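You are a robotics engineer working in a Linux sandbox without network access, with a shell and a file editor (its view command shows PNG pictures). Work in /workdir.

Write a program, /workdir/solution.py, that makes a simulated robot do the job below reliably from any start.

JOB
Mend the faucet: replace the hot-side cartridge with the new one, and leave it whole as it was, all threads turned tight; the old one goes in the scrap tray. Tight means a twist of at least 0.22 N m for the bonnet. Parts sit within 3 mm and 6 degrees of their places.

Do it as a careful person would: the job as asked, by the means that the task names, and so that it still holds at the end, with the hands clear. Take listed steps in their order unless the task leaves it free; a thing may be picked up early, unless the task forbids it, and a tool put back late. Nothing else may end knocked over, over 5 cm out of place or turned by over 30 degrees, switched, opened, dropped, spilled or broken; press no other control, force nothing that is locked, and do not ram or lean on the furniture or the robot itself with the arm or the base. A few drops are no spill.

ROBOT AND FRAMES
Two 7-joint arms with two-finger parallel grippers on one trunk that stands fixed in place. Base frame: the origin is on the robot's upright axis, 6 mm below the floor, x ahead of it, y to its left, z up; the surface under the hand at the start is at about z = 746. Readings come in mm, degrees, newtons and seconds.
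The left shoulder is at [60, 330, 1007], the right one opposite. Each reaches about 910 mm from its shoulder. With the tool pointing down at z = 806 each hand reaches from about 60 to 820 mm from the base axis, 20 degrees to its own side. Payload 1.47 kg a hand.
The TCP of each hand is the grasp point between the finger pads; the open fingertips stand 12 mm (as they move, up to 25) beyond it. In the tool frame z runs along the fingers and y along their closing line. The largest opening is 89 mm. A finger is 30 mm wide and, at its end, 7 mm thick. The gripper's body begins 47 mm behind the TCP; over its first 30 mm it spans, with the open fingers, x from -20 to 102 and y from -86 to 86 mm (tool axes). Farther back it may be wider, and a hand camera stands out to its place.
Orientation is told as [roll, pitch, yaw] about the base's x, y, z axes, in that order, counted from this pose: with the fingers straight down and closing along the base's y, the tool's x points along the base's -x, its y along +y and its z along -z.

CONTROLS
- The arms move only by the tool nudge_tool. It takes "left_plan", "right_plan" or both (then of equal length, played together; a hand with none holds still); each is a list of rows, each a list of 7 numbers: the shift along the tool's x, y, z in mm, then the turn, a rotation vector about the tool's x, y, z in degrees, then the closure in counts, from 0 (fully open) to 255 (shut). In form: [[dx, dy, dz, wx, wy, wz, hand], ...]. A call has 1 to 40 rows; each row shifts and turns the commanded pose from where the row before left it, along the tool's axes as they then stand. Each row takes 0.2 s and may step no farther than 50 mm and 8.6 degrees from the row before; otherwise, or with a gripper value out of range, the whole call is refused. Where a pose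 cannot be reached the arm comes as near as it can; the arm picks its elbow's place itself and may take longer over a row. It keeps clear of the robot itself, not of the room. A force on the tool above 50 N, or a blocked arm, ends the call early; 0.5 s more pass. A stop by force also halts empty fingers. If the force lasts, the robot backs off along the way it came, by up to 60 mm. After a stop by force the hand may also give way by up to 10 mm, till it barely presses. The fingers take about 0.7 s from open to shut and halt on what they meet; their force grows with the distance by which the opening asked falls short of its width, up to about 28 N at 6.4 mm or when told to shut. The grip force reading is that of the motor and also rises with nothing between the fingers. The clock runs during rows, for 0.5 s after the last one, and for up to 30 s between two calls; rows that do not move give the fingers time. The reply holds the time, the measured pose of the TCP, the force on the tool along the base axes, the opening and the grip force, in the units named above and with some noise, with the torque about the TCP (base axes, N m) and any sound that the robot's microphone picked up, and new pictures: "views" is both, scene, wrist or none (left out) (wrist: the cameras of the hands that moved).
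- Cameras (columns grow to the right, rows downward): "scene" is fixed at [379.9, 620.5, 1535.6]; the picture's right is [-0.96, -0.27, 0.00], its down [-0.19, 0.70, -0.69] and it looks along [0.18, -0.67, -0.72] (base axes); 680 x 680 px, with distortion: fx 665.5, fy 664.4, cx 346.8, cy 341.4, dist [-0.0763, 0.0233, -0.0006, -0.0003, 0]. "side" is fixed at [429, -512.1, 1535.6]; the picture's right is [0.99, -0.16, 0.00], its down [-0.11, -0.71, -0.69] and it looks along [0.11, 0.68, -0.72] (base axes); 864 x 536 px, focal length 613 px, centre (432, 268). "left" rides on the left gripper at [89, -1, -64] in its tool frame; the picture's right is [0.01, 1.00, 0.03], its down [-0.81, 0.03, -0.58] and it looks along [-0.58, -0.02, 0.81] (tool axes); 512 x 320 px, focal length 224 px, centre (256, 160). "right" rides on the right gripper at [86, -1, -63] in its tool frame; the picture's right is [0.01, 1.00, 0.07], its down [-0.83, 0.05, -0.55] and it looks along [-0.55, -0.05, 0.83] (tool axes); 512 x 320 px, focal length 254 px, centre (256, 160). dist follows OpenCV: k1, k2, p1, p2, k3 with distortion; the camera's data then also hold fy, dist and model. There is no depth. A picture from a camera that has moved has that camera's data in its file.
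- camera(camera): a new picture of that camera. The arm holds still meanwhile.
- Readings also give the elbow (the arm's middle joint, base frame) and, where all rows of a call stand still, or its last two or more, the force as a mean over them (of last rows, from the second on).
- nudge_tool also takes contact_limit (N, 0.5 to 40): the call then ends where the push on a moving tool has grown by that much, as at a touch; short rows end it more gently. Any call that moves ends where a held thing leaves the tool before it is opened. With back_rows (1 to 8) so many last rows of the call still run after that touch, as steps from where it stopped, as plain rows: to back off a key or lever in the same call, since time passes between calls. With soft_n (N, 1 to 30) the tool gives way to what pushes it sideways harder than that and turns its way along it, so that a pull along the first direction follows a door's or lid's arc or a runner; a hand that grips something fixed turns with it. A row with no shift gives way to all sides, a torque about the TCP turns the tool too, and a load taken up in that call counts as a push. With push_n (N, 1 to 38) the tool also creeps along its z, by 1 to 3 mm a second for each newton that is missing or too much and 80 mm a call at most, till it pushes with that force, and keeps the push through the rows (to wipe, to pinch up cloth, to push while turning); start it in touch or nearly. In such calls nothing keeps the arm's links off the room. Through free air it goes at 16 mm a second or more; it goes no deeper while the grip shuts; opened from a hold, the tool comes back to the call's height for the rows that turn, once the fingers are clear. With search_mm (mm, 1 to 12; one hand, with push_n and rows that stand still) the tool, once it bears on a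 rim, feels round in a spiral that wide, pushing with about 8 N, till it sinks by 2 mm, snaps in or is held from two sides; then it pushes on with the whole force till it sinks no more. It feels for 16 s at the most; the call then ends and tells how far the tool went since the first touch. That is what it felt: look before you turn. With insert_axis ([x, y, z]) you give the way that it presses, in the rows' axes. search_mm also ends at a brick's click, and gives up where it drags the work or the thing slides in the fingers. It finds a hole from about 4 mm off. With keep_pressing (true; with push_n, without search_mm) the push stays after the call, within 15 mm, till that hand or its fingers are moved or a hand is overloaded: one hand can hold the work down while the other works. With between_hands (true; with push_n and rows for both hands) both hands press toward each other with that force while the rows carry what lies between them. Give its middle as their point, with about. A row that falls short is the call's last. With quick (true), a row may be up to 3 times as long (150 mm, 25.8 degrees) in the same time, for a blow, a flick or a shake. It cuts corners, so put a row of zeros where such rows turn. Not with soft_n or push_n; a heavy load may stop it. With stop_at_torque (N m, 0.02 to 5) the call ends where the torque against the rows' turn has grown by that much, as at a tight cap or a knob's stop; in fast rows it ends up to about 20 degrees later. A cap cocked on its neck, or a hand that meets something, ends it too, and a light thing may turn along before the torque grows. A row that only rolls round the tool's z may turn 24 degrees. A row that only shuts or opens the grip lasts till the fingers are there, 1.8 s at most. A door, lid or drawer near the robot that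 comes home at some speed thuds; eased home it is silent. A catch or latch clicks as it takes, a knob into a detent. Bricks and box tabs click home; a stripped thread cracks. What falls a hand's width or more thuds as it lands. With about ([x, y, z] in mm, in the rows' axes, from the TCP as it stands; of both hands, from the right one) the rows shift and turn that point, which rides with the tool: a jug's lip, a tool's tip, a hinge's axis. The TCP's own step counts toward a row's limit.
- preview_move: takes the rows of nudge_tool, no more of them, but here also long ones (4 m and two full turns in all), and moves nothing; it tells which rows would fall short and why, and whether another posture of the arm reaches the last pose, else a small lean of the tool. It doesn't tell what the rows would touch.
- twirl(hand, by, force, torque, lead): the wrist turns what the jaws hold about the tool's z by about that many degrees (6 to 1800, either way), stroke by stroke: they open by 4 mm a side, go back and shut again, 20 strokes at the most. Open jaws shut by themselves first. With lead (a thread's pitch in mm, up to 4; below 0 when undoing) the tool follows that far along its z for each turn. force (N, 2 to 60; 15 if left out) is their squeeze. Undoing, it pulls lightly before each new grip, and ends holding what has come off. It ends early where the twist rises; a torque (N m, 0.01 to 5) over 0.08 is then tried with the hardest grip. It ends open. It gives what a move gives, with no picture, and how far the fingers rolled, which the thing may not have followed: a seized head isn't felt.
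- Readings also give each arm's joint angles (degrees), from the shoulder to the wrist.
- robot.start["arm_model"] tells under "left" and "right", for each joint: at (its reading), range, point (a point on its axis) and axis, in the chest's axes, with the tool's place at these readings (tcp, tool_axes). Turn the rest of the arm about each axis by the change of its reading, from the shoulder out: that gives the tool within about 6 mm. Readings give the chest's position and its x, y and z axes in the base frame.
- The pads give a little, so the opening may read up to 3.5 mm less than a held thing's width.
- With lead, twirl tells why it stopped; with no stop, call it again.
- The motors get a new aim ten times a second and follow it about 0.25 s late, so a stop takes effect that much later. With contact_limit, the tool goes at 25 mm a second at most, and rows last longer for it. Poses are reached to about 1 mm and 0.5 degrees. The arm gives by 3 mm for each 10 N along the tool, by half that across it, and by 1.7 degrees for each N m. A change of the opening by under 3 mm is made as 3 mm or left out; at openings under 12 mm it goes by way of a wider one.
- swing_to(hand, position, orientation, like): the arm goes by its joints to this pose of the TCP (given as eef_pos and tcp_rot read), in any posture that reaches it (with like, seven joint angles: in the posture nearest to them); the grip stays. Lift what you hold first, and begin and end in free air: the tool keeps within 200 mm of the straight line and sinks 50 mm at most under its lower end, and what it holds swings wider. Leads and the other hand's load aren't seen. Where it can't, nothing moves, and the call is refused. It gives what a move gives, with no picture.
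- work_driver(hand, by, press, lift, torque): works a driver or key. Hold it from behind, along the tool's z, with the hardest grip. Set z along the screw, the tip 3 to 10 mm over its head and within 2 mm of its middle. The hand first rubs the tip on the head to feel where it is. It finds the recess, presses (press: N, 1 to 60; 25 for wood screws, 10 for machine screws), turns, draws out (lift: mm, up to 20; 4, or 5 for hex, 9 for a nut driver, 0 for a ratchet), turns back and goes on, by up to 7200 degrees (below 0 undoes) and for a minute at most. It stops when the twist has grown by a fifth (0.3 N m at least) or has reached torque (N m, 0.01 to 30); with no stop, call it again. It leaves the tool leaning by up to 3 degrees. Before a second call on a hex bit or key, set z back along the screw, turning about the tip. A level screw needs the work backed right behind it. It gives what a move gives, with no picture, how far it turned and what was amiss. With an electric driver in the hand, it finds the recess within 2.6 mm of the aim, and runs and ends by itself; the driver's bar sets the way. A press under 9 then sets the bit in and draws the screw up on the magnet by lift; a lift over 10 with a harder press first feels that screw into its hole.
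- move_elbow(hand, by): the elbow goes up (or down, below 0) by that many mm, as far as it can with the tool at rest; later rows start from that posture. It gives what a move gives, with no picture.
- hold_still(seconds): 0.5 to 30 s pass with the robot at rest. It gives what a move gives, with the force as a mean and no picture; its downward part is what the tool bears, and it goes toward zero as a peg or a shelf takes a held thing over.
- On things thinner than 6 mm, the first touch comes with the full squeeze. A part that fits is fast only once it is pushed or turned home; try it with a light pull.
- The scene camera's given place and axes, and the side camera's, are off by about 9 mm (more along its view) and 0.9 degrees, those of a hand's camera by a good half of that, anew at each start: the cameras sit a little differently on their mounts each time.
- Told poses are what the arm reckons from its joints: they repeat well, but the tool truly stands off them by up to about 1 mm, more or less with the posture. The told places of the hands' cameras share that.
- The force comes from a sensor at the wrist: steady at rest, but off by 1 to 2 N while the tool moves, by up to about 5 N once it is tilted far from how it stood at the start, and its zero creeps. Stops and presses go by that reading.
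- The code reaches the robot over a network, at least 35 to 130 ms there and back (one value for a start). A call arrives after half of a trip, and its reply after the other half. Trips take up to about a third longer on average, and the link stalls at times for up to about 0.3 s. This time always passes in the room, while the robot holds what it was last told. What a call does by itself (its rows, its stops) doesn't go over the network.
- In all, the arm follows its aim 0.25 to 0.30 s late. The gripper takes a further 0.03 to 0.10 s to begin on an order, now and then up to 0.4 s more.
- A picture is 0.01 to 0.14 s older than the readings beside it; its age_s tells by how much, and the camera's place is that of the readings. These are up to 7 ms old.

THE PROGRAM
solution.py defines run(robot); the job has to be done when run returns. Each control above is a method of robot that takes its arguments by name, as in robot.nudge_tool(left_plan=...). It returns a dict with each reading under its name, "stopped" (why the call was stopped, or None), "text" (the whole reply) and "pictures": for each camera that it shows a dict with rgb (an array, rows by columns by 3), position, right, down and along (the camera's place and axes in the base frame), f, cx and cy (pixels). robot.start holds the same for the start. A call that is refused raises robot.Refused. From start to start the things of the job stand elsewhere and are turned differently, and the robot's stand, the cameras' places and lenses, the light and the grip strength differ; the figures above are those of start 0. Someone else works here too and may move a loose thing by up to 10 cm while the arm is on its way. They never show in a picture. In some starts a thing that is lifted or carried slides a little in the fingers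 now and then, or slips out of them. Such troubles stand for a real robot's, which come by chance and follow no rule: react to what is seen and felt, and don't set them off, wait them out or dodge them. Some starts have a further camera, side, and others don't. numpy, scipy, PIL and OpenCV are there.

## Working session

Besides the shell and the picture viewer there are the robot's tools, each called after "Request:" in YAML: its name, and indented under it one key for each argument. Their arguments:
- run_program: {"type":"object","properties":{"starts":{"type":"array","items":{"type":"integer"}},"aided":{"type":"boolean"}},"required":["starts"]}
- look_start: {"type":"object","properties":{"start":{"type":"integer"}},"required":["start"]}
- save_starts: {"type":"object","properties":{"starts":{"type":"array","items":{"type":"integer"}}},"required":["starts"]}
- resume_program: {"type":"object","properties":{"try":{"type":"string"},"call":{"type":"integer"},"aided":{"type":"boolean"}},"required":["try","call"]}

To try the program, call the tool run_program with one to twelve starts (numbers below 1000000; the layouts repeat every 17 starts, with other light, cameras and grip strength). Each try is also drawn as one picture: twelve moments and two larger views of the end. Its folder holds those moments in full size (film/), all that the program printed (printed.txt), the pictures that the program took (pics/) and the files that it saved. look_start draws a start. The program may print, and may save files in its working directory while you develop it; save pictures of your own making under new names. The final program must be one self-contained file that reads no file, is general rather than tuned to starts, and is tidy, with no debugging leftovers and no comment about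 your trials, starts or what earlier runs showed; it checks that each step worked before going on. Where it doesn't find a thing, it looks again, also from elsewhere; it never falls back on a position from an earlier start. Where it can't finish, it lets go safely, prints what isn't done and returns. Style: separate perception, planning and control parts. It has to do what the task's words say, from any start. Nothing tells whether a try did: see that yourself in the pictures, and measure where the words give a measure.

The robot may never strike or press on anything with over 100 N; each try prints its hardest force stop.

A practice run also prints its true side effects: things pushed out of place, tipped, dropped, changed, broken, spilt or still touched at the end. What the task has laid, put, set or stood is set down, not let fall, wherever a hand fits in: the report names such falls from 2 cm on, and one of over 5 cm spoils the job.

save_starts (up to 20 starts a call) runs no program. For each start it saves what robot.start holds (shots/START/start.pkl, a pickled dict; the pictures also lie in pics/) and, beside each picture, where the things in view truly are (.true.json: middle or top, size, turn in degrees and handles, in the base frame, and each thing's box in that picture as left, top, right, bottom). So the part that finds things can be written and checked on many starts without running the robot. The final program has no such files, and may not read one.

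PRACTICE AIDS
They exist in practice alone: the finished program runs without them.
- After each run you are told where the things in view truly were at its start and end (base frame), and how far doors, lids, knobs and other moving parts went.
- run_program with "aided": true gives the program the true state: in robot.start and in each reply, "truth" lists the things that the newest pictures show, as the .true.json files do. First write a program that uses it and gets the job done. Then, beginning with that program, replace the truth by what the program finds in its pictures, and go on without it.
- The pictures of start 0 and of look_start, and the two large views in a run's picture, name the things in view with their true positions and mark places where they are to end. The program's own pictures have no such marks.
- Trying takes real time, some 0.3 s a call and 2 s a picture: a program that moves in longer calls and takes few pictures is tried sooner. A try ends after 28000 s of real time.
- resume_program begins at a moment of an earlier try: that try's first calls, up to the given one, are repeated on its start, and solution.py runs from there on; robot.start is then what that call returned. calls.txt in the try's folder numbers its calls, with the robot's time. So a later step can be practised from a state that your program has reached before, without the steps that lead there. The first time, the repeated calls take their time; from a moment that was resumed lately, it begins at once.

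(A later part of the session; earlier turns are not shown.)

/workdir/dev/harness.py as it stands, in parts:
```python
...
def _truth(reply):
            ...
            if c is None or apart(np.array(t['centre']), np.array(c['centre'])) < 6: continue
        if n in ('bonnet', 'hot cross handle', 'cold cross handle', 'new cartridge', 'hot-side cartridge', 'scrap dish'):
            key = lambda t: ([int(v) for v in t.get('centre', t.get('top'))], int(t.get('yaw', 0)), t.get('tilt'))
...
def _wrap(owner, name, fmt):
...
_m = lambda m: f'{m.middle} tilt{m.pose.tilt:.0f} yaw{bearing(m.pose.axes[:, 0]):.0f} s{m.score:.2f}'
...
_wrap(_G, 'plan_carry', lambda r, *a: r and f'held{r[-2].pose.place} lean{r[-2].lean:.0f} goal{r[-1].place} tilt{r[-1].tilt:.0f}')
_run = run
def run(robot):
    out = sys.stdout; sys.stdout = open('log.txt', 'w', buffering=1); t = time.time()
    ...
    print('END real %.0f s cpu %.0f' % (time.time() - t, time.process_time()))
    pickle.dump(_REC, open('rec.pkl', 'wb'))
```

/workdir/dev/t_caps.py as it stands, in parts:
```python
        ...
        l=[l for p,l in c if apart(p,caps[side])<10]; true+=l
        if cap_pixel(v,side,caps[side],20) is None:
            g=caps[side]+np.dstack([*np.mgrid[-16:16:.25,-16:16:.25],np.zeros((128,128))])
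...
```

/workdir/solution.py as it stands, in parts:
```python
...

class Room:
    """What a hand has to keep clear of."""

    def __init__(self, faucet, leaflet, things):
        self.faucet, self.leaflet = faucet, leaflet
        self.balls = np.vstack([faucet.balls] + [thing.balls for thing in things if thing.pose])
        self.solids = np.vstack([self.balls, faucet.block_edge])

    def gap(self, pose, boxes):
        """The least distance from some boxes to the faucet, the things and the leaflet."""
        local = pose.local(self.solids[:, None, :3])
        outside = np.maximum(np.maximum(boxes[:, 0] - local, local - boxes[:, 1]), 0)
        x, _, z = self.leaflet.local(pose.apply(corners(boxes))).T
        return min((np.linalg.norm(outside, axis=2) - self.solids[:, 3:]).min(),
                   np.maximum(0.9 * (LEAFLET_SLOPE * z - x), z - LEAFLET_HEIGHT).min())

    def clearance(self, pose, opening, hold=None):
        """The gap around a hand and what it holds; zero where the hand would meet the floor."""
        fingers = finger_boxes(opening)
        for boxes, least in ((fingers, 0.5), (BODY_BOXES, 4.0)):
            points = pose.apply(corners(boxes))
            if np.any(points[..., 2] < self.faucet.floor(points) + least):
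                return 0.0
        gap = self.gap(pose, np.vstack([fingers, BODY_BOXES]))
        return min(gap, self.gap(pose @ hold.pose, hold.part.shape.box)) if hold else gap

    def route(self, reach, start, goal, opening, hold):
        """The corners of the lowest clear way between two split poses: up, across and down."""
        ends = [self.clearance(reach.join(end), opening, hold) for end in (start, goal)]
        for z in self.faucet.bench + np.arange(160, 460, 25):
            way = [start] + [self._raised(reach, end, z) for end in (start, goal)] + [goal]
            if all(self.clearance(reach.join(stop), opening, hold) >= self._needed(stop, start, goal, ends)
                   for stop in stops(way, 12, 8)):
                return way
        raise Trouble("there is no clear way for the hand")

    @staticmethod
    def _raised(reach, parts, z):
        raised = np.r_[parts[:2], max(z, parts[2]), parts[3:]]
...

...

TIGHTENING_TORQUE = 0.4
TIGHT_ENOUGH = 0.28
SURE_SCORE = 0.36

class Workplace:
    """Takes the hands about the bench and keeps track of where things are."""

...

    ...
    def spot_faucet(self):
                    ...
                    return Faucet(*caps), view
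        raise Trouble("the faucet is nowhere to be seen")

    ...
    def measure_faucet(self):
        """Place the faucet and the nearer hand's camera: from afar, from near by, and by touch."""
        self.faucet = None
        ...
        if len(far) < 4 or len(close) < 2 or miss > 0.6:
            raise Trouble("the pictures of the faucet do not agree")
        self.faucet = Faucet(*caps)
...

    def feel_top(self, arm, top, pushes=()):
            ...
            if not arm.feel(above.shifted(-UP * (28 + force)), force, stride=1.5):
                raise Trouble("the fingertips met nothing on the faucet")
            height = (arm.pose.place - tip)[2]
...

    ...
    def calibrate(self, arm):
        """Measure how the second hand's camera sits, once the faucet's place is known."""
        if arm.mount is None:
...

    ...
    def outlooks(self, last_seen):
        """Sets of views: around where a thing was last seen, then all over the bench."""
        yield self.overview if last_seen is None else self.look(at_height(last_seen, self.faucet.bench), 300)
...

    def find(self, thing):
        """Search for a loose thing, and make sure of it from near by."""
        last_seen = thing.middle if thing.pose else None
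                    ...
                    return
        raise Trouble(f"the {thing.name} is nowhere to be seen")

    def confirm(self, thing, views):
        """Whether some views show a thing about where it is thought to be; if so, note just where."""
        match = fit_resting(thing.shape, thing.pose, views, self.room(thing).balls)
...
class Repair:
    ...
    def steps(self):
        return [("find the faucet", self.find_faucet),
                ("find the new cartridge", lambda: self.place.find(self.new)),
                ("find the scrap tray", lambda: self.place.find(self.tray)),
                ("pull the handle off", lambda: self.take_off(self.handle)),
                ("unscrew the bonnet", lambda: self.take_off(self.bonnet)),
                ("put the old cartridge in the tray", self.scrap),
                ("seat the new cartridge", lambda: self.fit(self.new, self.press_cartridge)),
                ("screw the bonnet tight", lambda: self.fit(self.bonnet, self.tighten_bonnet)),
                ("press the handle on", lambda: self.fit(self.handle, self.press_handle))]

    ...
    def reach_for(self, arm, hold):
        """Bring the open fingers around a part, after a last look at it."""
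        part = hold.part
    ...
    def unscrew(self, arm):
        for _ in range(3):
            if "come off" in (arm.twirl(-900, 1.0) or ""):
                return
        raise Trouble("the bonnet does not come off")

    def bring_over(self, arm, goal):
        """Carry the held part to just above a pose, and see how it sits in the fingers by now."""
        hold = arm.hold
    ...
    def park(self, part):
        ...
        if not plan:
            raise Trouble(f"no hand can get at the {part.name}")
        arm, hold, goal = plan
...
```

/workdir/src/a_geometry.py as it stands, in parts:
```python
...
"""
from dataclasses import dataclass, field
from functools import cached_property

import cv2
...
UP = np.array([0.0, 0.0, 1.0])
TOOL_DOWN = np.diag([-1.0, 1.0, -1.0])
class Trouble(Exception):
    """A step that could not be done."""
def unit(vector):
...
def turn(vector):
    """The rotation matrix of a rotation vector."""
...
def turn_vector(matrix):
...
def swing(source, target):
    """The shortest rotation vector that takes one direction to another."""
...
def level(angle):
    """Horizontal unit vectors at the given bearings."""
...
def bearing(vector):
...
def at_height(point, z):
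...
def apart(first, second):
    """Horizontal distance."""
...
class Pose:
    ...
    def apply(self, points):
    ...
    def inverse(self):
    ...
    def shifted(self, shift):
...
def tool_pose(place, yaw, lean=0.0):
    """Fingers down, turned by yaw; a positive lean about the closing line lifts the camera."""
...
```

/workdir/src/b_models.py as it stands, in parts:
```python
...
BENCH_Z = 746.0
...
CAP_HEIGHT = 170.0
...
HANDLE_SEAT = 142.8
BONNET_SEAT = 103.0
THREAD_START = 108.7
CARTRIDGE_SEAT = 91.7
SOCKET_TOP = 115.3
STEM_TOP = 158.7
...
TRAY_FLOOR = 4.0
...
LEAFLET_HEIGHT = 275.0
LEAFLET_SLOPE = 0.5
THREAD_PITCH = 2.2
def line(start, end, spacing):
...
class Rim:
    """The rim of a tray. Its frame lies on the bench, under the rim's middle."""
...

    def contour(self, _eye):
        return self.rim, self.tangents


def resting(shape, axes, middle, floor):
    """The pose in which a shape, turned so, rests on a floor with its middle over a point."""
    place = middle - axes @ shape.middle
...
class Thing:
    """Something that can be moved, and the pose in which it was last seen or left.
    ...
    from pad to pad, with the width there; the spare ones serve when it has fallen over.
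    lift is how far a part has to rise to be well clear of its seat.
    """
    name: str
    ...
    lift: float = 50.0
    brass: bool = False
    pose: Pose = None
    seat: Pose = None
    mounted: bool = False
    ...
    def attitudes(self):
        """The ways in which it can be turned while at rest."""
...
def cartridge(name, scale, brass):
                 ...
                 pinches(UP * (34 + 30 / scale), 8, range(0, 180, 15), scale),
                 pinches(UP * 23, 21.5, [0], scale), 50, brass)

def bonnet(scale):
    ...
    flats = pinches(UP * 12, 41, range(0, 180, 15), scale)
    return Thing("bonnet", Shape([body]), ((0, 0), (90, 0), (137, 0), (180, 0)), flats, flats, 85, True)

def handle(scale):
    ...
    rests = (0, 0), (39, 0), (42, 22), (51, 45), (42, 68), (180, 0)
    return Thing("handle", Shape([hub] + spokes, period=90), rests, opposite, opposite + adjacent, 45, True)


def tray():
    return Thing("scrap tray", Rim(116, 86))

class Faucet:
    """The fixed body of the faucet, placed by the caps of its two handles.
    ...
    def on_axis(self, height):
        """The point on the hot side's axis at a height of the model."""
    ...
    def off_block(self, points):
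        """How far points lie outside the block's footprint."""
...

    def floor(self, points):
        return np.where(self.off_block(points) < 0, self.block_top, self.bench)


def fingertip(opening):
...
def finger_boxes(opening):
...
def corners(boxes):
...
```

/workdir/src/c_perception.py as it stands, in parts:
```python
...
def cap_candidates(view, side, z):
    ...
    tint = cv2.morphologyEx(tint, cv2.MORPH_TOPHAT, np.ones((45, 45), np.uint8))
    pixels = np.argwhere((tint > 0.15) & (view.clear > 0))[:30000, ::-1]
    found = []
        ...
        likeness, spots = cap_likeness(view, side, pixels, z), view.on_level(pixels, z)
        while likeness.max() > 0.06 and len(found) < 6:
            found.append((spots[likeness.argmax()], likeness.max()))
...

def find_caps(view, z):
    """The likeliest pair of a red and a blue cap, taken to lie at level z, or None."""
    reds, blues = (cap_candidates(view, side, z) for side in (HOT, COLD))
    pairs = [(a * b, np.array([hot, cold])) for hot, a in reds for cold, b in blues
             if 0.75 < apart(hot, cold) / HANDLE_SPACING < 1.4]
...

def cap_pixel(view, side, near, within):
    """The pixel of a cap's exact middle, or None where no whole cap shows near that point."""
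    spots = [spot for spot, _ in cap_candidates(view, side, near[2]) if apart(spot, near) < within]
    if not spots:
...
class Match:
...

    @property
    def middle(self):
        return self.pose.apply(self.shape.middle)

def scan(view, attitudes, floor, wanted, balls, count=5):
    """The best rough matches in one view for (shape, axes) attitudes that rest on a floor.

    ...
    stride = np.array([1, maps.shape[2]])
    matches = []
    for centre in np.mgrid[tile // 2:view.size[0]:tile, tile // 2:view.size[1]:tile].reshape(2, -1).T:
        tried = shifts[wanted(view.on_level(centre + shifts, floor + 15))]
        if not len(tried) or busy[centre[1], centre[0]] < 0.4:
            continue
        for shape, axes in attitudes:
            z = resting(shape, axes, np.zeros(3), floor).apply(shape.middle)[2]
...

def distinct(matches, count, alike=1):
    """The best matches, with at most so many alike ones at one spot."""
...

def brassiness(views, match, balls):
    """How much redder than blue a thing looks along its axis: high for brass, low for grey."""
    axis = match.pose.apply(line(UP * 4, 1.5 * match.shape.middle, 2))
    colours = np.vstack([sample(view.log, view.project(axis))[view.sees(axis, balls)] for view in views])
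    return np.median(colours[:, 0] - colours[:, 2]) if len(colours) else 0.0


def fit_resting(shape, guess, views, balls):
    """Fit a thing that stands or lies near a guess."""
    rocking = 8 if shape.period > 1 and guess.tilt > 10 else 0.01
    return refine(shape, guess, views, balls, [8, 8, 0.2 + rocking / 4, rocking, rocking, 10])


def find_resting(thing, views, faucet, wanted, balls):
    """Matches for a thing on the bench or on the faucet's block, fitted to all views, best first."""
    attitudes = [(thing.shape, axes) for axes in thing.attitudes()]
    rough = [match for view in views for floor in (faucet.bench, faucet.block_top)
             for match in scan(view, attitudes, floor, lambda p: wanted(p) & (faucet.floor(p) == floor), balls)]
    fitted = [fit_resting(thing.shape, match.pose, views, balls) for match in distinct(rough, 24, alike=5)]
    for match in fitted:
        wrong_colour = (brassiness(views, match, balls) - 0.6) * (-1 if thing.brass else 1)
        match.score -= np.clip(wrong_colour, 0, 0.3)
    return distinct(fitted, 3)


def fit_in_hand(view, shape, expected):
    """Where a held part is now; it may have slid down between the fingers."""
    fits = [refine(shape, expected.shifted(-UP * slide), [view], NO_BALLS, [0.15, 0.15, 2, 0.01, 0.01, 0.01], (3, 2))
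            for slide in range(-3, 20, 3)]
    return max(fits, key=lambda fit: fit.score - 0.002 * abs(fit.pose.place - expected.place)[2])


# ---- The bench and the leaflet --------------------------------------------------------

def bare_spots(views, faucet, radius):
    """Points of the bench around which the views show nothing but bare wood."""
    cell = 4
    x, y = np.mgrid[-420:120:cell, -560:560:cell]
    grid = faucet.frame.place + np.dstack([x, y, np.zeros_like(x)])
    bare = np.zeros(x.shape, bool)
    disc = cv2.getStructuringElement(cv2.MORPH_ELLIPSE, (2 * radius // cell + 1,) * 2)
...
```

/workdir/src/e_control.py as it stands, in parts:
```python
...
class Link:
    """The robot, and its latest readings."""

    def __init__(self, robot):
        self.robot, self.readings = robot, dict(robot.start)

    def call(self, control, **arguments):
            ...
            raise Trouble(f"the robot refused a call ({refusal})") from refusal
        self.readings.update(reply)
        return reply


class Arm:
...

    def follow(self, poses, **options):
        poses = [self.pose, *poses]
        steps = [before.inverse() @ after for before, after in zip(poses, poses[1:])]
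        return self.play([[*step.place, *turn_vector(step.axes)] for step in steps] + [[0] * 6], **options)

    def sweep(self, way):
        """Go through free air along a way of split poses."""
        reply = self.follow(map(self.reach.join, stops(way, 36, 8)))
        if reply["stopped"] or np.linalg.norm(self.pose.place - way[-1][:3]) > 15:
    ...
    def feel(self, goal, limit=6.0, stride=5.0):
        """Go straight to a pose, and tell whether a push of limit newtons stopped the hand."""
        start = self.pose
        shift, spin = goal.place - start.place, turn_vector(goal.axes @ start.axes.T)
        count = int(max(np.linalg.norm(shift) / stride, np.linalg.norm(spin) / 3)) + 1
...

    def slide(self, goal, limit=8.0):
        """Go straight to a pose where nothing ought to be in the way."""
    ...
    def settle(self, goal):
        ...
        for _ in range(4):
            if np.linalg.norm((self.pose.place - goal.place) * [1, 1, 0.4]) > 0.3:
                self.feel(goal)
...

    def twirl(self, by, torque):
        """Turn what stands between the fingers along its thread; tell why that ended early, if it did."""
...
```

View /workdir/my/m.png

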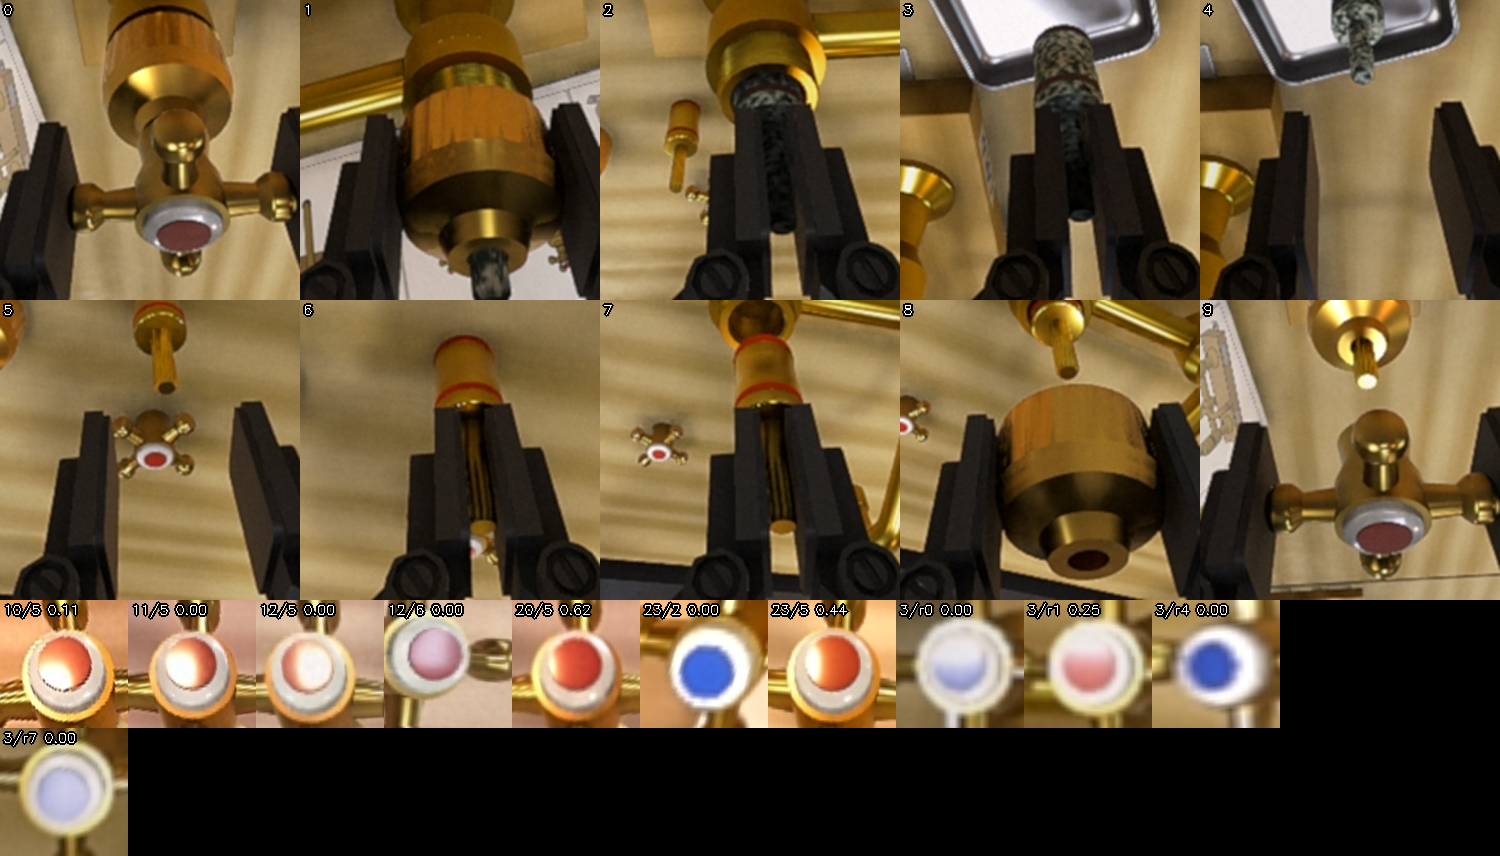

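```bash
cd /workdir && python - <<'E'
p='src/c_perception.py'; s=open(p).read()
s=s.replace('''    pixels = np.argwhere((tint > 0.15) & (view.clear > 0))[:30000, ::-1]''','''    pixels = np.argwhere(tint * view.clear > max(0.15, np.percentile(tint, 88)))[:, ::-1]''')
a=s.index('def brassiness'); b=s.index('def fit_in_hand')
s=s[:a]+'''def brassiness(views, match, balls):
    """How much redder than blue a thing looks about its axis: high for brass, low for grey."""
    axis = line(UP * 4, 1.3 * match.shape.middle, 3)
    points = match.pose.apply(np.vstack([axis + 6 * out for out in level(np.arange(0, 360, 72.0))]))
    colours = np.vstack([sample(view.log, view.project(points))[view.sees(points, balls)] for view in views])
    return np.median(colours[:, 0] - colours[:, 2]) if len(colours) else 0.0


def fit_resting(shape, guess, views, balls):
    """Fit a thing that stands or lies near a guess."""
    rocking = 8 if shape.period > 1 and guess.tilt > 10 else 0.01
    return refine(shape, guess, views, balls, [8, 8, 0.2 + rocking / 4, rocking, rocking, 10])


def best_of(matches):
    return max(matches, key=lambda match: match.score)


def find_resting(thing, views, room, wanted):
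    """Matches for a loose thing where it is wanted, fitted to all the views, best first."""
    rough = [match for view in views for z in room.levels for match in
             scan(view, thing, z, lambda points: wanted(points) & (room.floor(points) == z), room.balls)]
    fits = [fit_resting(thing.shape, match.pose, views, room.balls) for match in distinct(rough, 24, alike=5)]
    fits = [best_of(fit_resting(shape, fit.pose, views, room.balls) for shape in thing.sizes or [thing.shape])
            for fit in distinct(fits, 6)]
    for fit in fits:
        wrong_colour = (brassiness(views, fit, room.balls) - 0.7) * (-1 if thing.brass else 1)
        fit.score -= np.clip(wrong_colour, 0, 0.3)
    return distinct(fits, 3)


def fit_on_axis(part, views, room, rises):
    """Fit a part on the faucet's axis, about so far above its seat and turned any way."""
    guesses = [Pose(part.seat.place + UP * rise, turn(UP * yaw) @ part.seat.axes)
               for rise in rises for yaw in range(-(part.shape.period // 2), part.shape.period // 2 + 1, 9)]
    return best_of(refine(part.shape, guess, views, room.balls, [0.2, 0.2, 1.5, 0.01, 0.01, 8], (4, 3, 2))
                   for guess in guesses)


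'''+s[b:]
s=s.replace('''def scan(view, attitudes, floor, wanted, balls, count=5):
    """The best rough matches in one view for (shape, axes) attitudes that rest on a floor.''','''def scan(view, thing, floor, wanted, balls):
    """The best rough matches in one view for a thing that rests on a floor.''')
s=s.replace("    matches = []\n    for centre","    shape, matches = thing.shape, []\n    rests = [resting(shape, axes, np.zeros(3), floor) for axes in thing.attitudes()]\n    for centre")
a=s.index("        for shape, axes in attitudes:"); b=s.index("def distinct")
s=s[:a]+'''        for rest in rests:
            middle = rest.apply(shape.middle)
            _, pixels, normals = view.contour(shape, rest.shifted(view.on_level(centre, middle[2]) - middle))
            if np.abs(pixels - centre).max() > pad - tile:
                continue
            bins = np.round(bearing(normals.T) * EDGE_BINS / 180).astype(int) % EDGE_BINS
            cells = bins * maps[0].size + (np.round(pixels).astype(int) + pad) @ stride
            scores = maps.ravel()[cells[:, None] + tried @ stride].mean(axis=0)
            best = view.on_level(centre + tried[scores.argmax()], middle[2])
            matches.append(Match(shape, rest.shifted(best - middle), scores.max()))
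    return distinct(matches, 10, alike=3)


'''+s[b:]
s=s.replace("busy[centre[1], centre[0]] < 0.4","sample(busy, centre[None])[0] < 0.4")
open(p,'w').write(s)

p='src/b_models.py'; s=open(p).read()
s=s.replace("    brass: bool = False\n","    brass: bool = False\n    sizes: tuple = ()\n")
s=s.replace('''    return Thing("scrap tray", Rim(116, 86))''','''    sizes = tuple(Rim(length, width) for length in (104, 112, 120, 128) for width in (78, 85, 92))
    return Thing("scrap tray", Rim(114, 85), sizes=sizes)''')
s=s.replace("    lift is how far a part has to rise to be well clear of its seat.\n","    lift is how far a part has to rise to be well clear of its seat. sizes lists the shapes\n    to choose from for a thing whose size does not go with the faucet's.\n")
s=s.replace('''
    def floor(self, points):
        return np.where(self.off_block(points) < 0, self.block_top, self.bench)
''','')
s=s.replace('''    def contour(self, _eye):
        return self.rim, self.tangents
''','''    def contour(self, _eye):
        return self.rim, self.tangents

    def surrounds(self, points, margin=0.0):
        return np.all(np.abs(points[..., :2]) < self.half - margin, axis=-1)
''')
s=s.rstrip()+'''


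class Room:
    """What stands on the bench: it hides things from the cameras and is in the hands' way."""

    def __init__(self, faucet, leaflet, things):
        self.faucet, self.leaflet = faucet, leaflet
        self.trays = [thing for thing in things if isinstance(thing.shape, Rim)]
        self.levels = faucet.bench, faucet.bench + TRAY_FLOOR, faucet.block_top
        self.balls = np.vstack([faucet.balls] + [thing.balls for thing in things])
        self.solids = np.vstack([self.balls, faucet.block_edge])

    def floor(self, points):
        """The level under some points: the bench, the tray's floor or the faucet's block."""
        in_tray = np.any([tray.shape.surrounds(tray.pose.local(points)) for tray in self.trays], axis=0)
        return np.take(self.levels, np.where(self.faucet.off_block(points) < 0, 2, in_tray))

    def gap(self, pose, boxes):
        """The least distance from some boxes to the faucet, the things and the leaflet."""
        local = pose.local(self.solids[:, :3])[:, None]
        outside = np.maximum(np.maximum(boxes[:, 0] - local, local - boxes[:, 1]), 0)
        x, _, z = self.leaflet.local(pose.apply(corners(boxes))).T
        return min((np.linalg.norm(outside, axis=2) - self.solids[:, 3:]).min(),
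                   np.maximum(0.9 * (LEAFLET_SLOPE * z - x), z - LEAFLET_HEIGHT).min())

    def clearance(self, pose, opening, hold=None):
        """The gap around a hand and what it holds; zero where the hand would meet the floor."""
        fingers = finger_boxes(opening)
        for boxes, least in ((fingers, 0.5), (BODY_BOXES, 4.0)):
            points = pose.apply(corners(boxes))
            if np.any(points[..., 2] < self.floor(points) + least):
                return 0.0
        gap = self.gap(pose, np.vstack([fingers, BODY_BOXES]))
        return min(gap, self.gap(pose @ hold.pose, hold.part.shape.box)) if hold else gap


'''
s=s.replace("def tray():","def scrap_tray():")
open(p,'w').write(s)
E
cat > src/d_planning.py <<'E'
# ======================================================================================
# Planning
# ======================================================================================

CAMERA_PLACE = np.array([88.0, 0.0, -64.0])
FULL_OPENING = 88.8
GRIP_ROOM = 26.0
LEANS = (0, 15, -15, 30, -30, 45, 60)
LEAST_GAP = 5.0


class Reach:
    """What one arm can reach, and how it gets there without passing the end of its wrist's roll."""

    def __init__(self, side):
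        self.sign = 1 if side == "left" else -1
        self.shoulder = np.array([60.0, 330.0 * self.sign, 1007.0])

    def split(self, pose):
        """A pose as place, lean vector and roll; the wrist's range ends at rolls of 0 and 360."""
        lean = swing(-UP, pose.z)
        yaw = bearing(-turn(-lean) @ pose.axes[:, 0])
        return np.r_[pose.place, lean, self.sign * (yaw - bearing(pose.place - self.shoulder)) % 360]

    def join(self, parts):
        yaw = bearing(parts[:3] - self.shoulder) + self.sign * parts[6]
        return Pose(parts[:3], turn(parts[3:6]) @ turn(UP * yaw) @ TOOL_DOWN)

    def stretch(self, pose):
        """The distance from the shoulder to the wrist."""
        x, y, z = pose.local(self.shoulder)
        return np.hypot(np.hypot(x, y) - 76, z + 247)

    def spare(self, pose):
        """How far a pose is from the limits of the arm's stretch and of its wrist's roll."""
        stretch = self.stretch(pose)
        return min(645 - stretch, stretch - 220, 160 - abs(self.split(pose)[6] - 180))

    def raised(self, parts, z):
        """A split pose lifted to at least a height, and drawn in as far as the arm's length asks."""
        parts = np.r_[parts[:2], max(z, parts[2]), parts[3:]]
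        parts[:3] -= 1.2 * max(self.stretch(self.join(parts)) - 645, 0) * level(bearing(parts[:3] - self.shoulder))
        return parts


# ---- Ways through free air ------------------------------------------------------------

def stops(way, stride, angle):
    """Split poses along a way, no farther apart than a stride and an angle."""
    for start, end in zip(way, way[1:]):
        change = end - start
        count = int(np.ceil(np.hypot(np.linalg.norm(change[:3]) / stride, np.linalg.norm(change[3:]) / angle)))
        yield from np.linspace(start, end, count + 1)[1:]


def route(room, reach, start, goal, opening, hold):
    """The corners of the lowest clear way between two split poses: up, across and down."""
    def gap(stop):
        return room.clearance(reach.join(stop), opening, hold)

    def needed(stop):
        """Near its ends a way may be as narrow as they are."""
        return min(25, *(min(0.7 * width, width - 1) + 0.25 * apart(stop[:3], end[:3]) for end, width in ends))

    ends = [(end, gap(end)) for end in (start, goal)]
    for z in room.faucet.bench + np.arange(160, 460, 25):
        way = [start, reach.raised(start, z), reach.raised(goal, z), goal]
        if all(gap(stop) >= needed(stop) for stop in stops(way, 12, 8)):
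            return way
    raise Trouble("there is no clear way for the hand")


# ---- Where to look from ---------------------------------------------------------------

def aimed_at(target, distance, yaw, lean):
    """The tool's pose in which its camera has a target in the free middle of the picture."""
    return tool_pose(target, yaw, lean) @ Pose(-CAMERA_PLACE - distance * turn([0, -32, 0]) @ UP)


def viewpoints(room, reach, target, distance, count):
    """Poses from which the hand camera sees a target, from sides as different as possible."""
    around = target + 14 * np.vstack([level(np.arange(0, 360, 60.0)), UP])
    options, chosen = [], []
    for yaw, lean in product(range(0, 360, 20), (0, -20, 25)):
        pose = aimed_at(target, distance, yaw, lean)
        if reach.spare(pose) > 10 and pose.place[2] > room.faucet.bench + 95 and room.clearance(pose, FULL_OPENING) > 30:
            eye = pose.apply(CAMERA_PLACE)
            merit = 2 * in_sight(eye, around, room.balls).mean() - abs(lean) / 80 + min(reach.spare(pose), 80) / 400
            options.append((pose, unit(eye - target), merit))
    while options and len(chosen) < count:
        totals = [merit + 2 * min([0.7] + [np.linalg.norm(side - other[1]) for other in chosen])
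                  for _, side, merit in options]
        chosen.append(options.pop(np.argmax(totals)))
    return [option[0] for option in chosen]


# ---- How to take a part and where to leave it -----------------------------------------

@dataclass
class Hold:
    """A part between the fingers: its pose in the tool frame, and its width there."""
    part: Thing
    pose: Pose
    width: float

    @property
    def opening(self):
        return min(self.width + GRIP_ROOM, FULL_OPENING)

    @property
    def lean(self):
        """By how much the tool leans about its closing line when the part is upright."""
        return np.degrees(np.arctan2(self.pose.z[0], -self.pose.z[2]))

    def tool_at(self, part_pose):
        return part_pose @ self.pose.inverse()


def holds(part):
    """The ways to take a part as it stands or lies, with the fingertips off the floor."""
    floor = part.pose.apply(part.shape.points)[:, 2].min()
    for frame, width in part.pinches if part.pose.tilt < 10 else part.spare_pinches:
        pinch = part.pose @ frame
        slope = abs(pinch.axes[2, 1])
        pads = corners(finger_boxes(width)[[0, 4]])
        for closing, lean in product((pinch.axes[:, 1], -pinch.axes[:, 1]), LEANS if slope < 0.3 else ()):
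            slant = turn(swing(level(bearing(closing)), closing))
            axes = slant @ tool_pose(pinch.place, bearing(closing) - 90, lean).axes
            too_low = floor + 2.5 + slope * GRIP_ROOM / 2 - pinch.place[2] - (pads @ axes[2]).min()
            to_pad_edge = axes @ [np.clip(-lean / 2, -15, 15), 0, fingertip(width)]
            share = max(too_low / -to_pad_edge[2], 0)
            if share < 0.78:
                yield Hold(part, Pose(pinch.place - share * to_pad_edge, axes).inverse() @ part.pose, width)


def way_out(faucet, pose):
    """The direction in which a hand draws back: straight up from the faucet, elsewhere more along itself."""
    return UP if apart(pose.place, faucet.hot) < 20 else unit(0.5 * UP - pose.z)


def hover(faucet, hold, part_pose):
    """From where a hand goes straight to take or leave a part."""
    pose = hold.tool_at(part_pose)
    return pose.shifted(hold.part.lift * way_out(faucet, pose))


def ease(room, reach, hold, part_pose):
    """How well a hand can take or leave a part at a pose; minus infinity where it cannot."""
    pose, above = hold.tool_at(part_pose), hover(room.faucet, hold, part_pose)
    spare = min(reach.spare(pose), reach.spare(above))
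    if spare < 0:
        return -np.inf
    gap = min(25.0, room.clearance(pose, hold.width), room.clearance(above, hold.width, hold))
    for place in np.linspace(pose.place, above.place, 4):
        gap = min(gap, room.clearance(Pose(place, pose.axes), hold.opening))
        if gap < LEAST_GAP:
            return -np.inf
    seen = in_sight(above.apply(CAMERA_PLACE), part_pose.apply(hold.part.shape.points[::20]), room.balls)
    return gap / 10 + min(spare, 50) / 50 + seen.mean() - (180 - pose.tilt) / 20


def best_goal(room, reach, hold, goals):
    """The pose among goals at which a held part is left most easily, after its merit."""
    return max([(-np.inf, None)] + [(ease(room, reach, hold, goal), goal) for goal in goals], key=itemgetter(0))


def plan_carry(room, reach, part, goals):
    """The hold and goal that suit best, or None. goals(hold) gives the poses that would do."""
    picks = [(ease(room, reach, hold, part.pose), hold) for hold in holds(part)
             if abs(hold.lean) < 5 or not part.mounted or part.slides_out]
    plans = []
    for merit, hold in sorted(picks, key=itemgetter(0), reverse=True):
        if np.isinf(merit) or len(plans) == 6:
            break
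        goal_merit, goal = best_goal(room, reach, hold, goals(hold))
        if goal:
            plans.append((merit + goal_merit, hold, goal))
    return max(plans, key=itemgetter(0))[1:] if plans else None


def placings(spots, tilt, hold):
    """Poses in which a held part can be let go on some spots with a given tilt, the fingers level."""
    leans = {(hold.lean + sign * tilt + 180) % 360 - 180 for sign in (-1, 1)}
    return [resting(hold.part.shape, tool_pose(spot, yaw, lean).axes @ hold.pose.axes, spot, spot[2])
            for lean in leans if -36 < lean < 66 for spot in spots for yaw in range(0, 360, 20)]


def seatings(hold):
    """The poses in which a part, held along its axis, fits its seat: a round one turned any way."""
    seat = hold.part.seat
    yaws = range(0, 360, 20) if hold.part.shape.period == 1 else [0]
    return [Pose(seat.place, turn(UP * yaw) @ seat.axes) for yaw in yaws if abs(hold.lean) < 5]


def free_spots(room, bare, near):
    """A few bare points of the bench with room around them, as near to a point as possible."""
    spots = []
    for spot in sorted(bare, key=lambda point: apart(point, near)):
        roomy = (apart(room.solids[:, :3], spot) - room.solids[:, 3]).min() > 70
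        if roomy and room.leaflet.local(spot)[0] < -120 and all(apart(spot, other) > 70 for other in spots):
            spots.append(spot)
    return spots[:4]


E
cat > src/f_job.py <<'E'
# ======================================================================================
# The job
# ======================================================================================

TIGHTENING_TORQUE = 0.4
SURE_SCORE = 0.38
TRIES = 6


class Workplace:
    """Takes the hands about the bench and keeps track of where things are."""

    def __init__(self, arms):
        self.arms = arms
        self.faucet = self.leaflet = self.bare = None
        self.things, self.overview = [], []

    def room(self, without=None):
        return Room(self.faucet, self.leaflet, [t for t in self.things if t.pose and t is not without])

    def arms_near(self, point):
        return sorted(self.arms, key=lambda arm: apart(arm.reach.shoulder, point))

    def go(self, arm, goal):
        way = [arm.split_pose, arm.reach.split(goal)]
        if self.faucet:
            way = route(self.room(arm.hold and arm.hold.part), arm.reach, *way, arm.opening, arm.hold)
        arm.sweep(way)

    def rest_arms(self, but=None):
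        for arm in self.arms:
            if arm is not but and not arm.is_resting:
                self.go(arm, arm.rest_pose)

    def travel(self, arm, goal, opening=None):
        """Take a hand to a pose. Where its opening is to change, it goes with the narrower one."""
        self.rest_arms(but=arm)
        if opening is not None and opening < arm.asked:
            arm.set_opening(opening)
        self.go(arm, goal)
        if opening is not None and opening > arm.asked:
            arm.set_opening(opening)

    def views_from(self, arm, poses):
        views = []
        for pose in sorted(poses, key=lambda pose: arm.reach.split(pose)[6] * (180 - arm.split_pose[6])):
            self.travel(arm, pose, FULL_OPENING)
            views.append(arm.view())
        return views

    # ---- The faucet ----

    def spot_faucet(self):
        """Look down on the bench, stretch by stretch, until pictures show both caps."""
        for x, y in product((650, 480), (60, 290, -170, 175, -55, 520, -400)):
            target = np.array([x, y, BENCH_Z + CAP_HEIGHT])
            arm = self.arms_near(target)[0]
            outward = bearing(target - arm.reach.shoulder)
            poses = [aimed_at(target, 250, 180, 30), aimed_at(target, 280, outward + 35 * arm.reach.sign, 0)]
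            views = self.views_from(arm, poses)
            caps = find_caps(views, target[2])
            if caps is not None:
                self.faucet = Faucet(*caps)
                self.leaflet = find_leaflet(views, self.faucet)
                return
        raise Trouble("the faucet is nowhere to be seen")

    def sight_caps(self, arm, sides, distance):
        """Views around some caps, until each is sighted thrice, and their (view, side, pixel) sightings."""
        caps = self.faucet.caps
        poses = viewpoints(self.room(), arm.reach, caps[sides].mean(axis=0), distance, 8)
        views, sightings = [], []
        for batch in (poses[:4], poses[4:6], poses[6:]):
            for view in self.views_from(arm, batch):
                views.append(view)
                pixels = [cap_pixel(view, side, caps[side]) for side in sides]
                sightings += [(view, side, pixel) for side, pixel in zip(sides, pixels) if pixel is not None]
            if all(sum(sighting[1] == side for sighting in sightings) >= 3 for side in sides):
                return views, sightings
        raise Trouble("the handles' caps cannot be made out")

    def measure_faucet(self):
        """Place the faucet and the nearer hand's camera: from afar, from near by, and by touch."""
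        def place_by(sightings, caps, doubt):
            caps, arm.mount, miss = adjust(sightings, caps, doubt)
            if miss > 0.6:
                raise Trouble("the pictures of the faucet do not agree")
            self.faucet = Faucet(*caps)

        self.spot_faucet()
        arm = self.arms_near(self.faucet.hot)[0]
        self.overview, far = self.sight_caps(arm, [HOT, COLD], 240)
        place_by(far, self.faucet.caps, 30)
        close_views, close = self.sight_caps(arm, [HOT], 135)
        place_by(far + close, self.faucet.caps, 30)
        z = self.feel_top(arm, self.faucet.hot)
        place_by(far + close, np.array([at_height(cap, z) for cap in self.faucet.caps]), [30, 30, 0.2] * 2)
        views = [view.correct(arm.mount) for view in self.overview + close_views]
        self.leaflet = find_leaflet(self.overview, self.faucet)
        self.bare = bare_spots(views, self.faucet, 44)
        return close_views

    def feel_top(self, arm, top, push=None):
        """The height of a top under the shut fingertips, after pressing on it if a push is given."""
        tip = UP * fingertip(0)
        above = arm.upright_at(top + tip + UP * 24)
        self.travel(arm, above, 0)
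        for force in (push, 3) if push else (3,):
            if not arm.feel(above.shifted(-UP * (36 + force)), force, stride=1.5):
                raise Trouble("the fingertips met nothing on the faucet")
            height = (arm.pose.place - tip)[2]
            arm.feel(arm.pose.shifted(UP * 4), 40)
        arm.slide(above)
        return height

    # ---- Loose things ----

    def calibrate(self, arm):
        """Measure how the second hand's camera sits, once the faucet's place is known."""
        if arm.mount is None:
            sightings = self.sight_caps(arm, [COLD], 230)[1] + self.sight_caps(arm, [COLD], 150)[1]
            arm.mount = adjust(sightings, self.faucet.caps, 0.3)[1]

    def look(self, target, distance, thing):
        """Two views of a thing at a target, by the nearest hand that is ready and can get them."""
        for arm in sorted(self.arms_near(target), key=lambda arm: (arm.mount is None, arm.is_resting)):
            for farther in (0, 50, 100):
                poses = viewpoints(self.room(thing), arm.reach, target, distance + farther, 2)
                if len(poses) == 2:
                    self.calibrate(arm)
                    return self.views_from(arm, poses)
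        return []

    def outlooks(self, thing, last_seen):
        """Sets of views: around where a thing was last seen, then all over the bench."""
        if last_seen is None:
            yield self.overview
        else:
            yield self.look(at_height(last_seen, self.faucet.bench), 320, thing)
        for x, y in ((-120, 0), (50, 0), (-60, 240), (-60, -240), (-300, 150), (-300, -150), (-150, 480), (-150, -480)):
            yield self.look(self.faucet.frame.apply([x, y, 0]), 320, thing)

    def find(self, thing):
        """Search for a loose thing, and make sure of it from near by."""
        last_seen = thing.middle if thing.pose else None
        thing.pose = None
        room = self.room()
        taken = [other.middle for other in self.things if other.pose and other.pinches and thing.pinches]

        def open_bench(points):
            wanted = (self.leaflet.local(points)[..., 0] < 0) & (apart(points, self.faucet.frame.place) < 620)
            return wanted & np.all([apart(points, spot) > 22 for spot in taken], axis=0)

        for views in self.outlooks(thing, last_seen):
            for rough in find_resting(thing, views, room, open_bench):
                if rough.score < 0.8 * SURE_SCORE:
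                    break
                close = self.look(rough.middle, 130 + np.ptp(thing.shape.points, axis=0).max(), thing)
                matches = find_resting(thing, close, room, lambda points: apart(points, rough.middle) < 35)
                if matches and matches[0].score > SURE_SCORE:
                    thing.shape, thing.pose = matches[0].shape, matches[0].pose
                    return
        raise Trouble(f"the {thing.name} is nowhere to be seen")

    def confirm(self, thing, views):
        """Whether some views show a thing about where it is thought to be; if so, note just where."""
        match = fit_resting(thing.shape, thing.pose, views, self.room(thing).balls)
        confirmed = match.score > 0.8 * SURE_SCORE and apart(match.middle, thing.middle) < 12
        if confirmed:
            thing.pose = match.pose
        return confirmed

    def inspect_seat(self, part, rises):
        """The best match for a part on the faucet's axis, from a new look."""
        views = self.look(part.seat.apply(UP * part.shape.height), 150, part)
        return fit_on_axis(part, views, self.room(part), rises)

    def trace(self, part):
        """Find a part that has left the fingers: it may have stayed on the faucet."""
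        part.mounted = False
        if apart(part.middle, self.faucet.hot) < 30:
            match = self.inspect_seat(part, range(0, 25, 3))
            if match.score > SURE_SCORE:
                part.pose, part.mounted = match.pose, True
                return
        self.find(part)


class Repair:
    """The steps of the repair. Each checks its outcome, and can be tried again after a mishap."""

    def __init__(self, robot):
        self.link = Link(robot)
        self.place = Workplace([Arm(self.link, side) for side in ("left", "right")])
        self.handle = self.bonnet = self.old = self.new = self.tray = None

    @property
    def faucet(self):
        return self.place.faucet

    @property
    def arms(self):
        """Both arms, first the one that works on the hot side."""
        return self.place.arms_near(self.faucet.hot)

    def steps(self):
        return [("find the faucet", self.find_faucet),
                ("find the new cartridge", lambda: self.place.find(self.new)),
                ("find the scrap tray", lambda: self.place.find(self.tray)),
                ("pull the handle off", lambda: self.take_off(self.handle)),
                ("unscrew the bonnet", lambda: self.take_off(self.bonnet)),
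                ("put the old cartridge in the tray", self.scrap),
                ("seat the new cartridge", lambda: self.fit(self.new, self.press_cartridge)),
                ("screw the bonnet tight", lambda: self.fit(self.bonnet, self.tighten_bonnet)),
                ("press the handle on", lambda: self.fit(self.handle, self.press_handle))]

    def attempt(self, step):
        for mishaps in range(TRIES):
            try:
                if mishaps:
                    self.recover()
                return step()
            except Trouble:
                if mishaps == TRIES - 1:
                    raise

    def recover(self):
        """Draw the hands back, put aside what they hold, and find what has slipped out of them."""
        for arm in self.arms if self.faucet else ():
            hold = arm.hold
            if hold and not arm.is_holding:
                hold.part.pose = arm.pose @ hold.pose
                arm.release()
            rise = np.clip(self.faucet.hot[2] + 45 - arm.pose.place[2], 0, 90)
            if rise:
                arm.feel(arm.pose.shifted(rise * way_out(self.faucet, arm.pose)), 40)
            if arm.hold:
                hold.part.mounted = False
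                self.put_aside(arm)
            elif hold:
                self.place.trace(hold.part)

    def find_faucet(self):
        views = self.place.measure_faucet()
        scale = self.faucet.scale
        self.handle, self.bonnet, self.tray = handle(scale), bonnet(scale), scrap_tray()
        self.old, self.new = cartridge("old cartridge", scale, False), cartridge("new cartridge", scale, True)
        for part, height in ((self.handle, HANDLE_SEAT), (self.bonnet, BONNET_SEAT), (self.old, CARTRIDGE_SEAT)):
            part.pose = part.seat = Pose(self.faucet.on_axis(height))
            part.mounted = True
        self.new.seat = self.old.seat
        self.handle.seat.axes = fit_on_axis(self.handle, views, self.place.room(), [0]).pose.axes
        self.place.things = [self.handle, self.bonnet, self.old, self.new, self.tray]

    # ---- Taking and leaving ----

    def plan(self, part, choices):
        """The arm, hold and goal for the first choice of goals that can be met, or None."""
        if part.pose is None:
            self.place.find(part)
        for goals, arm in product(choices, self.arms):
            plan = plan_carry(self.place.room(part), arm.reach, part, goals)
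            if plan:
                return arm, *plan
        return None

    def reach_for(self, arm, hold):
        """Bring the open fingers around a part, after a last look at it."""
        part = hold.part
        self.place.calibrate(arm)
        self.place.travel(arm, hover(self.faucet, hold, part.pose), hold.opening)
        if not part.mounted and not self.place.confirm(part, [arm.view()]):
            self.place.find(part)
            raise Trouble(f"the {part.name} does not stay where it was seen")
        arm.slide(hold.tool_at(part.pose), 5)

    def pick(self, arm, hold):
        part = hold.part
        self.reach_for(arm, hold)
        if part is self.bonnet and part.mounted:
            if not arm.twirl(-1, LOOSENING_TORQUE, until="come off"):
                raise Trouble("the bonnet does not come off")
            part.pose = fit_in_hand(arm.view(), part.shape, arm.pose @ hold.pose).pose
        arm.grip(hold)
        gripped = refine(part.shape, part.pose, [arm.view()], NO_BALLS, [1, 1, 0.01, 0.01, 0.01, 2]).pose
        hold.pose = arm.pose.inverse() @ gripped
        arm.slide(hover(self.faucet, hold, gripped), 40 if part.mounted else 12)
        part.mounted = False

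    def bring_over(self, arm, goal):
        """Carry the held part to just above a pose, and see how it sits in the fingers by now."""
        hold = arm.hold
        self.place.travel(arm, hover(self.faucet, hold, goal))
        view = arm.view()
        hold.pose = arm.pose.inverse() @ fit_in_hand(view, hold.part.shape, arm.pose @ hold.pose).pose
        return view

    def set_down(self, arm, goal):
        pose = arm.hold.tool_at(goal)
        if arm.feel(pose.shifted(UP * 14), 4) or not arm.feel(pose.shifted(-UP * 12), 3.5, stride=1.5):
            self.place.bare = self.place.bare[apart(self.place.bare, goal.place) > 60]
            raise Trouble(f"the {arm.hold.part.name} finds no footing")
        self.let_go(arm, goal)

    def let_go(self, arm, goal):
        hold = arm.hold
        left = arm.pose @ hold.pose
        righted = turn(swing(left.z, UP)) if goal.tilt < 10 else np.eye(3)
        hold.part.pose = Pose(at_height(left.place, goal.place[2]), righted @ left.axes)
        arm.release()
        arm.slide(hover(self.faucet, hold, left))

    def parkings(self, part):
        """Choices of goals on the open bench: upright if one grip can do that, else on its side."""
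        near = self.faucet.hot + 150 * level(bearing(self.arms[0].reach.shoulder - self.faucet.hot))
        spots = free_spots(self.place.room(part), self.place.bare, near)
        return [partial(placings, spots, tilt) for tilt in (0, 86)]

    def put_aside(self, arm):
        part = arm.hold.part
        for goals in self.parkings(part):
            _, goal = best_goal(self.place.room(part), arm.reach, arm.hold, goals(arm.hold))
            if goal:
                self.bring_over(arm, goal)
                self.set_down(arm, goal)
                if goal.tilt > 10:
                    self.place.find(part)
                return
        raise Trouble(f"there is no room for the {part.name}")

    def park(self, part):
        plan = self.plan(part, self.parkings(part))
        if not plan:
            raise Trouble(f"no hand can get at the {part.name}")
        arm, hold, _ = plan
        self.pick(arm, hold)
        self.put_aside(arm)

    def fetch(self, part, choices):
        """Take a part in a grip that suits one of its goals, by way of the open bench if need be."""
        for _ in range(5):
            plan = self.plan(part, choices)
            if plan:
                arm, hold, goal = plan
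                self.pick(arm, hold)
                return arm, goal
            self.park(part)
        raise Trouble(f"no grip suits the {part.name}")

    # ---- Taking apart ----

    def take_off(self, part):
        if part.mounted:
            self.park(part)

    def is_scrapped(self):
        """Look at the tray, and tell whether the old cartridge is in it."""
        views = self.place.look(self.tray.middle, 250, self.old) if self.tray.pose else []
        for thing in (self.tray, self.old):
            if not (thing.pose and self.place.confirm(thing, views)):
                self.place.find(thing)
        return self.tray.shape.surrounds(self.tray.pose.local(self.old.middle), margin=8)

    def scrap(self):
        if not self.old.mounted and self.is_scrapped():
            return
        middle, *ends = self.tray.pose.apply([(x, 0, TRAY_FLOOR) for x in (0, -22, 22)])
        arm, goal = self.fetch(self.old, [partial(placings, spots, 0) for spots in ([middle], ends)])
        if not self.place.confirm(self.tray, [self.bring_over(arm, goal)]):
            raise Trouble("the tray does not stay where it was seen")
        self.set_down(arm, goal)
        if not self.is_scrapped():
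            raise Trouble("the old cartridge is not in the tray")

    # ---- Putting together ----

    def fit(self, part, fasten):
        if not part.mounted:
            self.insert(*self.fetch(part, [seatings]))
        if not fasten(self.arms[0]):
            self.place.trace(part)
            self.take_off(part)
            raise Trouble(f"the {part.name} does not sit as it should")

    def insert(self, arm, goal):
        """Lower the held part onto its seat; where it catches on an edge, feel round for the way in."""
        hold, part = arm.hold, arm.hold.part
        entry = self.faucet.on_axis(SOCKET_TOP if part is self.new else STEM_TOP)
        end = self.faucet.on_axis(THREAD_START) if part is self.bonnet else goal.place

        def is_down():
            return (arm.pose @ hold.pose).place[2] < end[2] + 3

        for _ in range(3):
            self.bring_over(arm, goal)
            poised = hold.tool_at(Pose(entry + UP * 5, goal.axes))
            if not arm.feel(poised, 4):
                arm.settle(poised)
                arm.feel(hold.tool_at(goal).shifted(-UP * 4), 4, stride=2)
                if not is_down():
                    arm.search(15)
                if is_down():
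                    part.mounted = True
                    return self.let_go(arm, Pose(end, goal.axes))
            arm.slide(arm.pose.shifted(UP * (hover(self.faucet, hold, goal).place - arm.pose.place)), 40)
        raise Trouble(f"the {part.name} does not go onto its seat")

    def press_cartridge(self, arm):
        top = self.faucet.on_axis(STEM_TOP)
        return any(self.place.feel_top(arm, top, push) < top[2] + 1.5 for push in (10, 25, 38))

    def tighten_bonnet(self, arm):
        plan = plan_carry(self.place.room(self.bonnet), arm.reach, self.bonnet, seatings)
        if not plan:
            raise Trouble("no hand can get at the bonnet")
        hold = plan[0]
        self.reach_for(arm, hold)
        is_tight = arm.twirl(1, TIGHTENING_TORQUE, until="rose to the torque")
        arm.set_opening(hold.opening)
        arm.slide(arm.pose.shifted(UP * 70))
        match = self.place.inspect_seat(self.bonnet, range(0, 10, 2))
        self.bonnet.pose = match.pose
        return is_tight and match.pose.place[2] < self.bonnet.seat.place[2] + 2.2

    def press_handle(self, arm):
        self.link.heard = ""
        for _ in range(2):
            rise = self.place.feel_top(arm, self.faucet.hot, 38) - self.faucet.hot[2]
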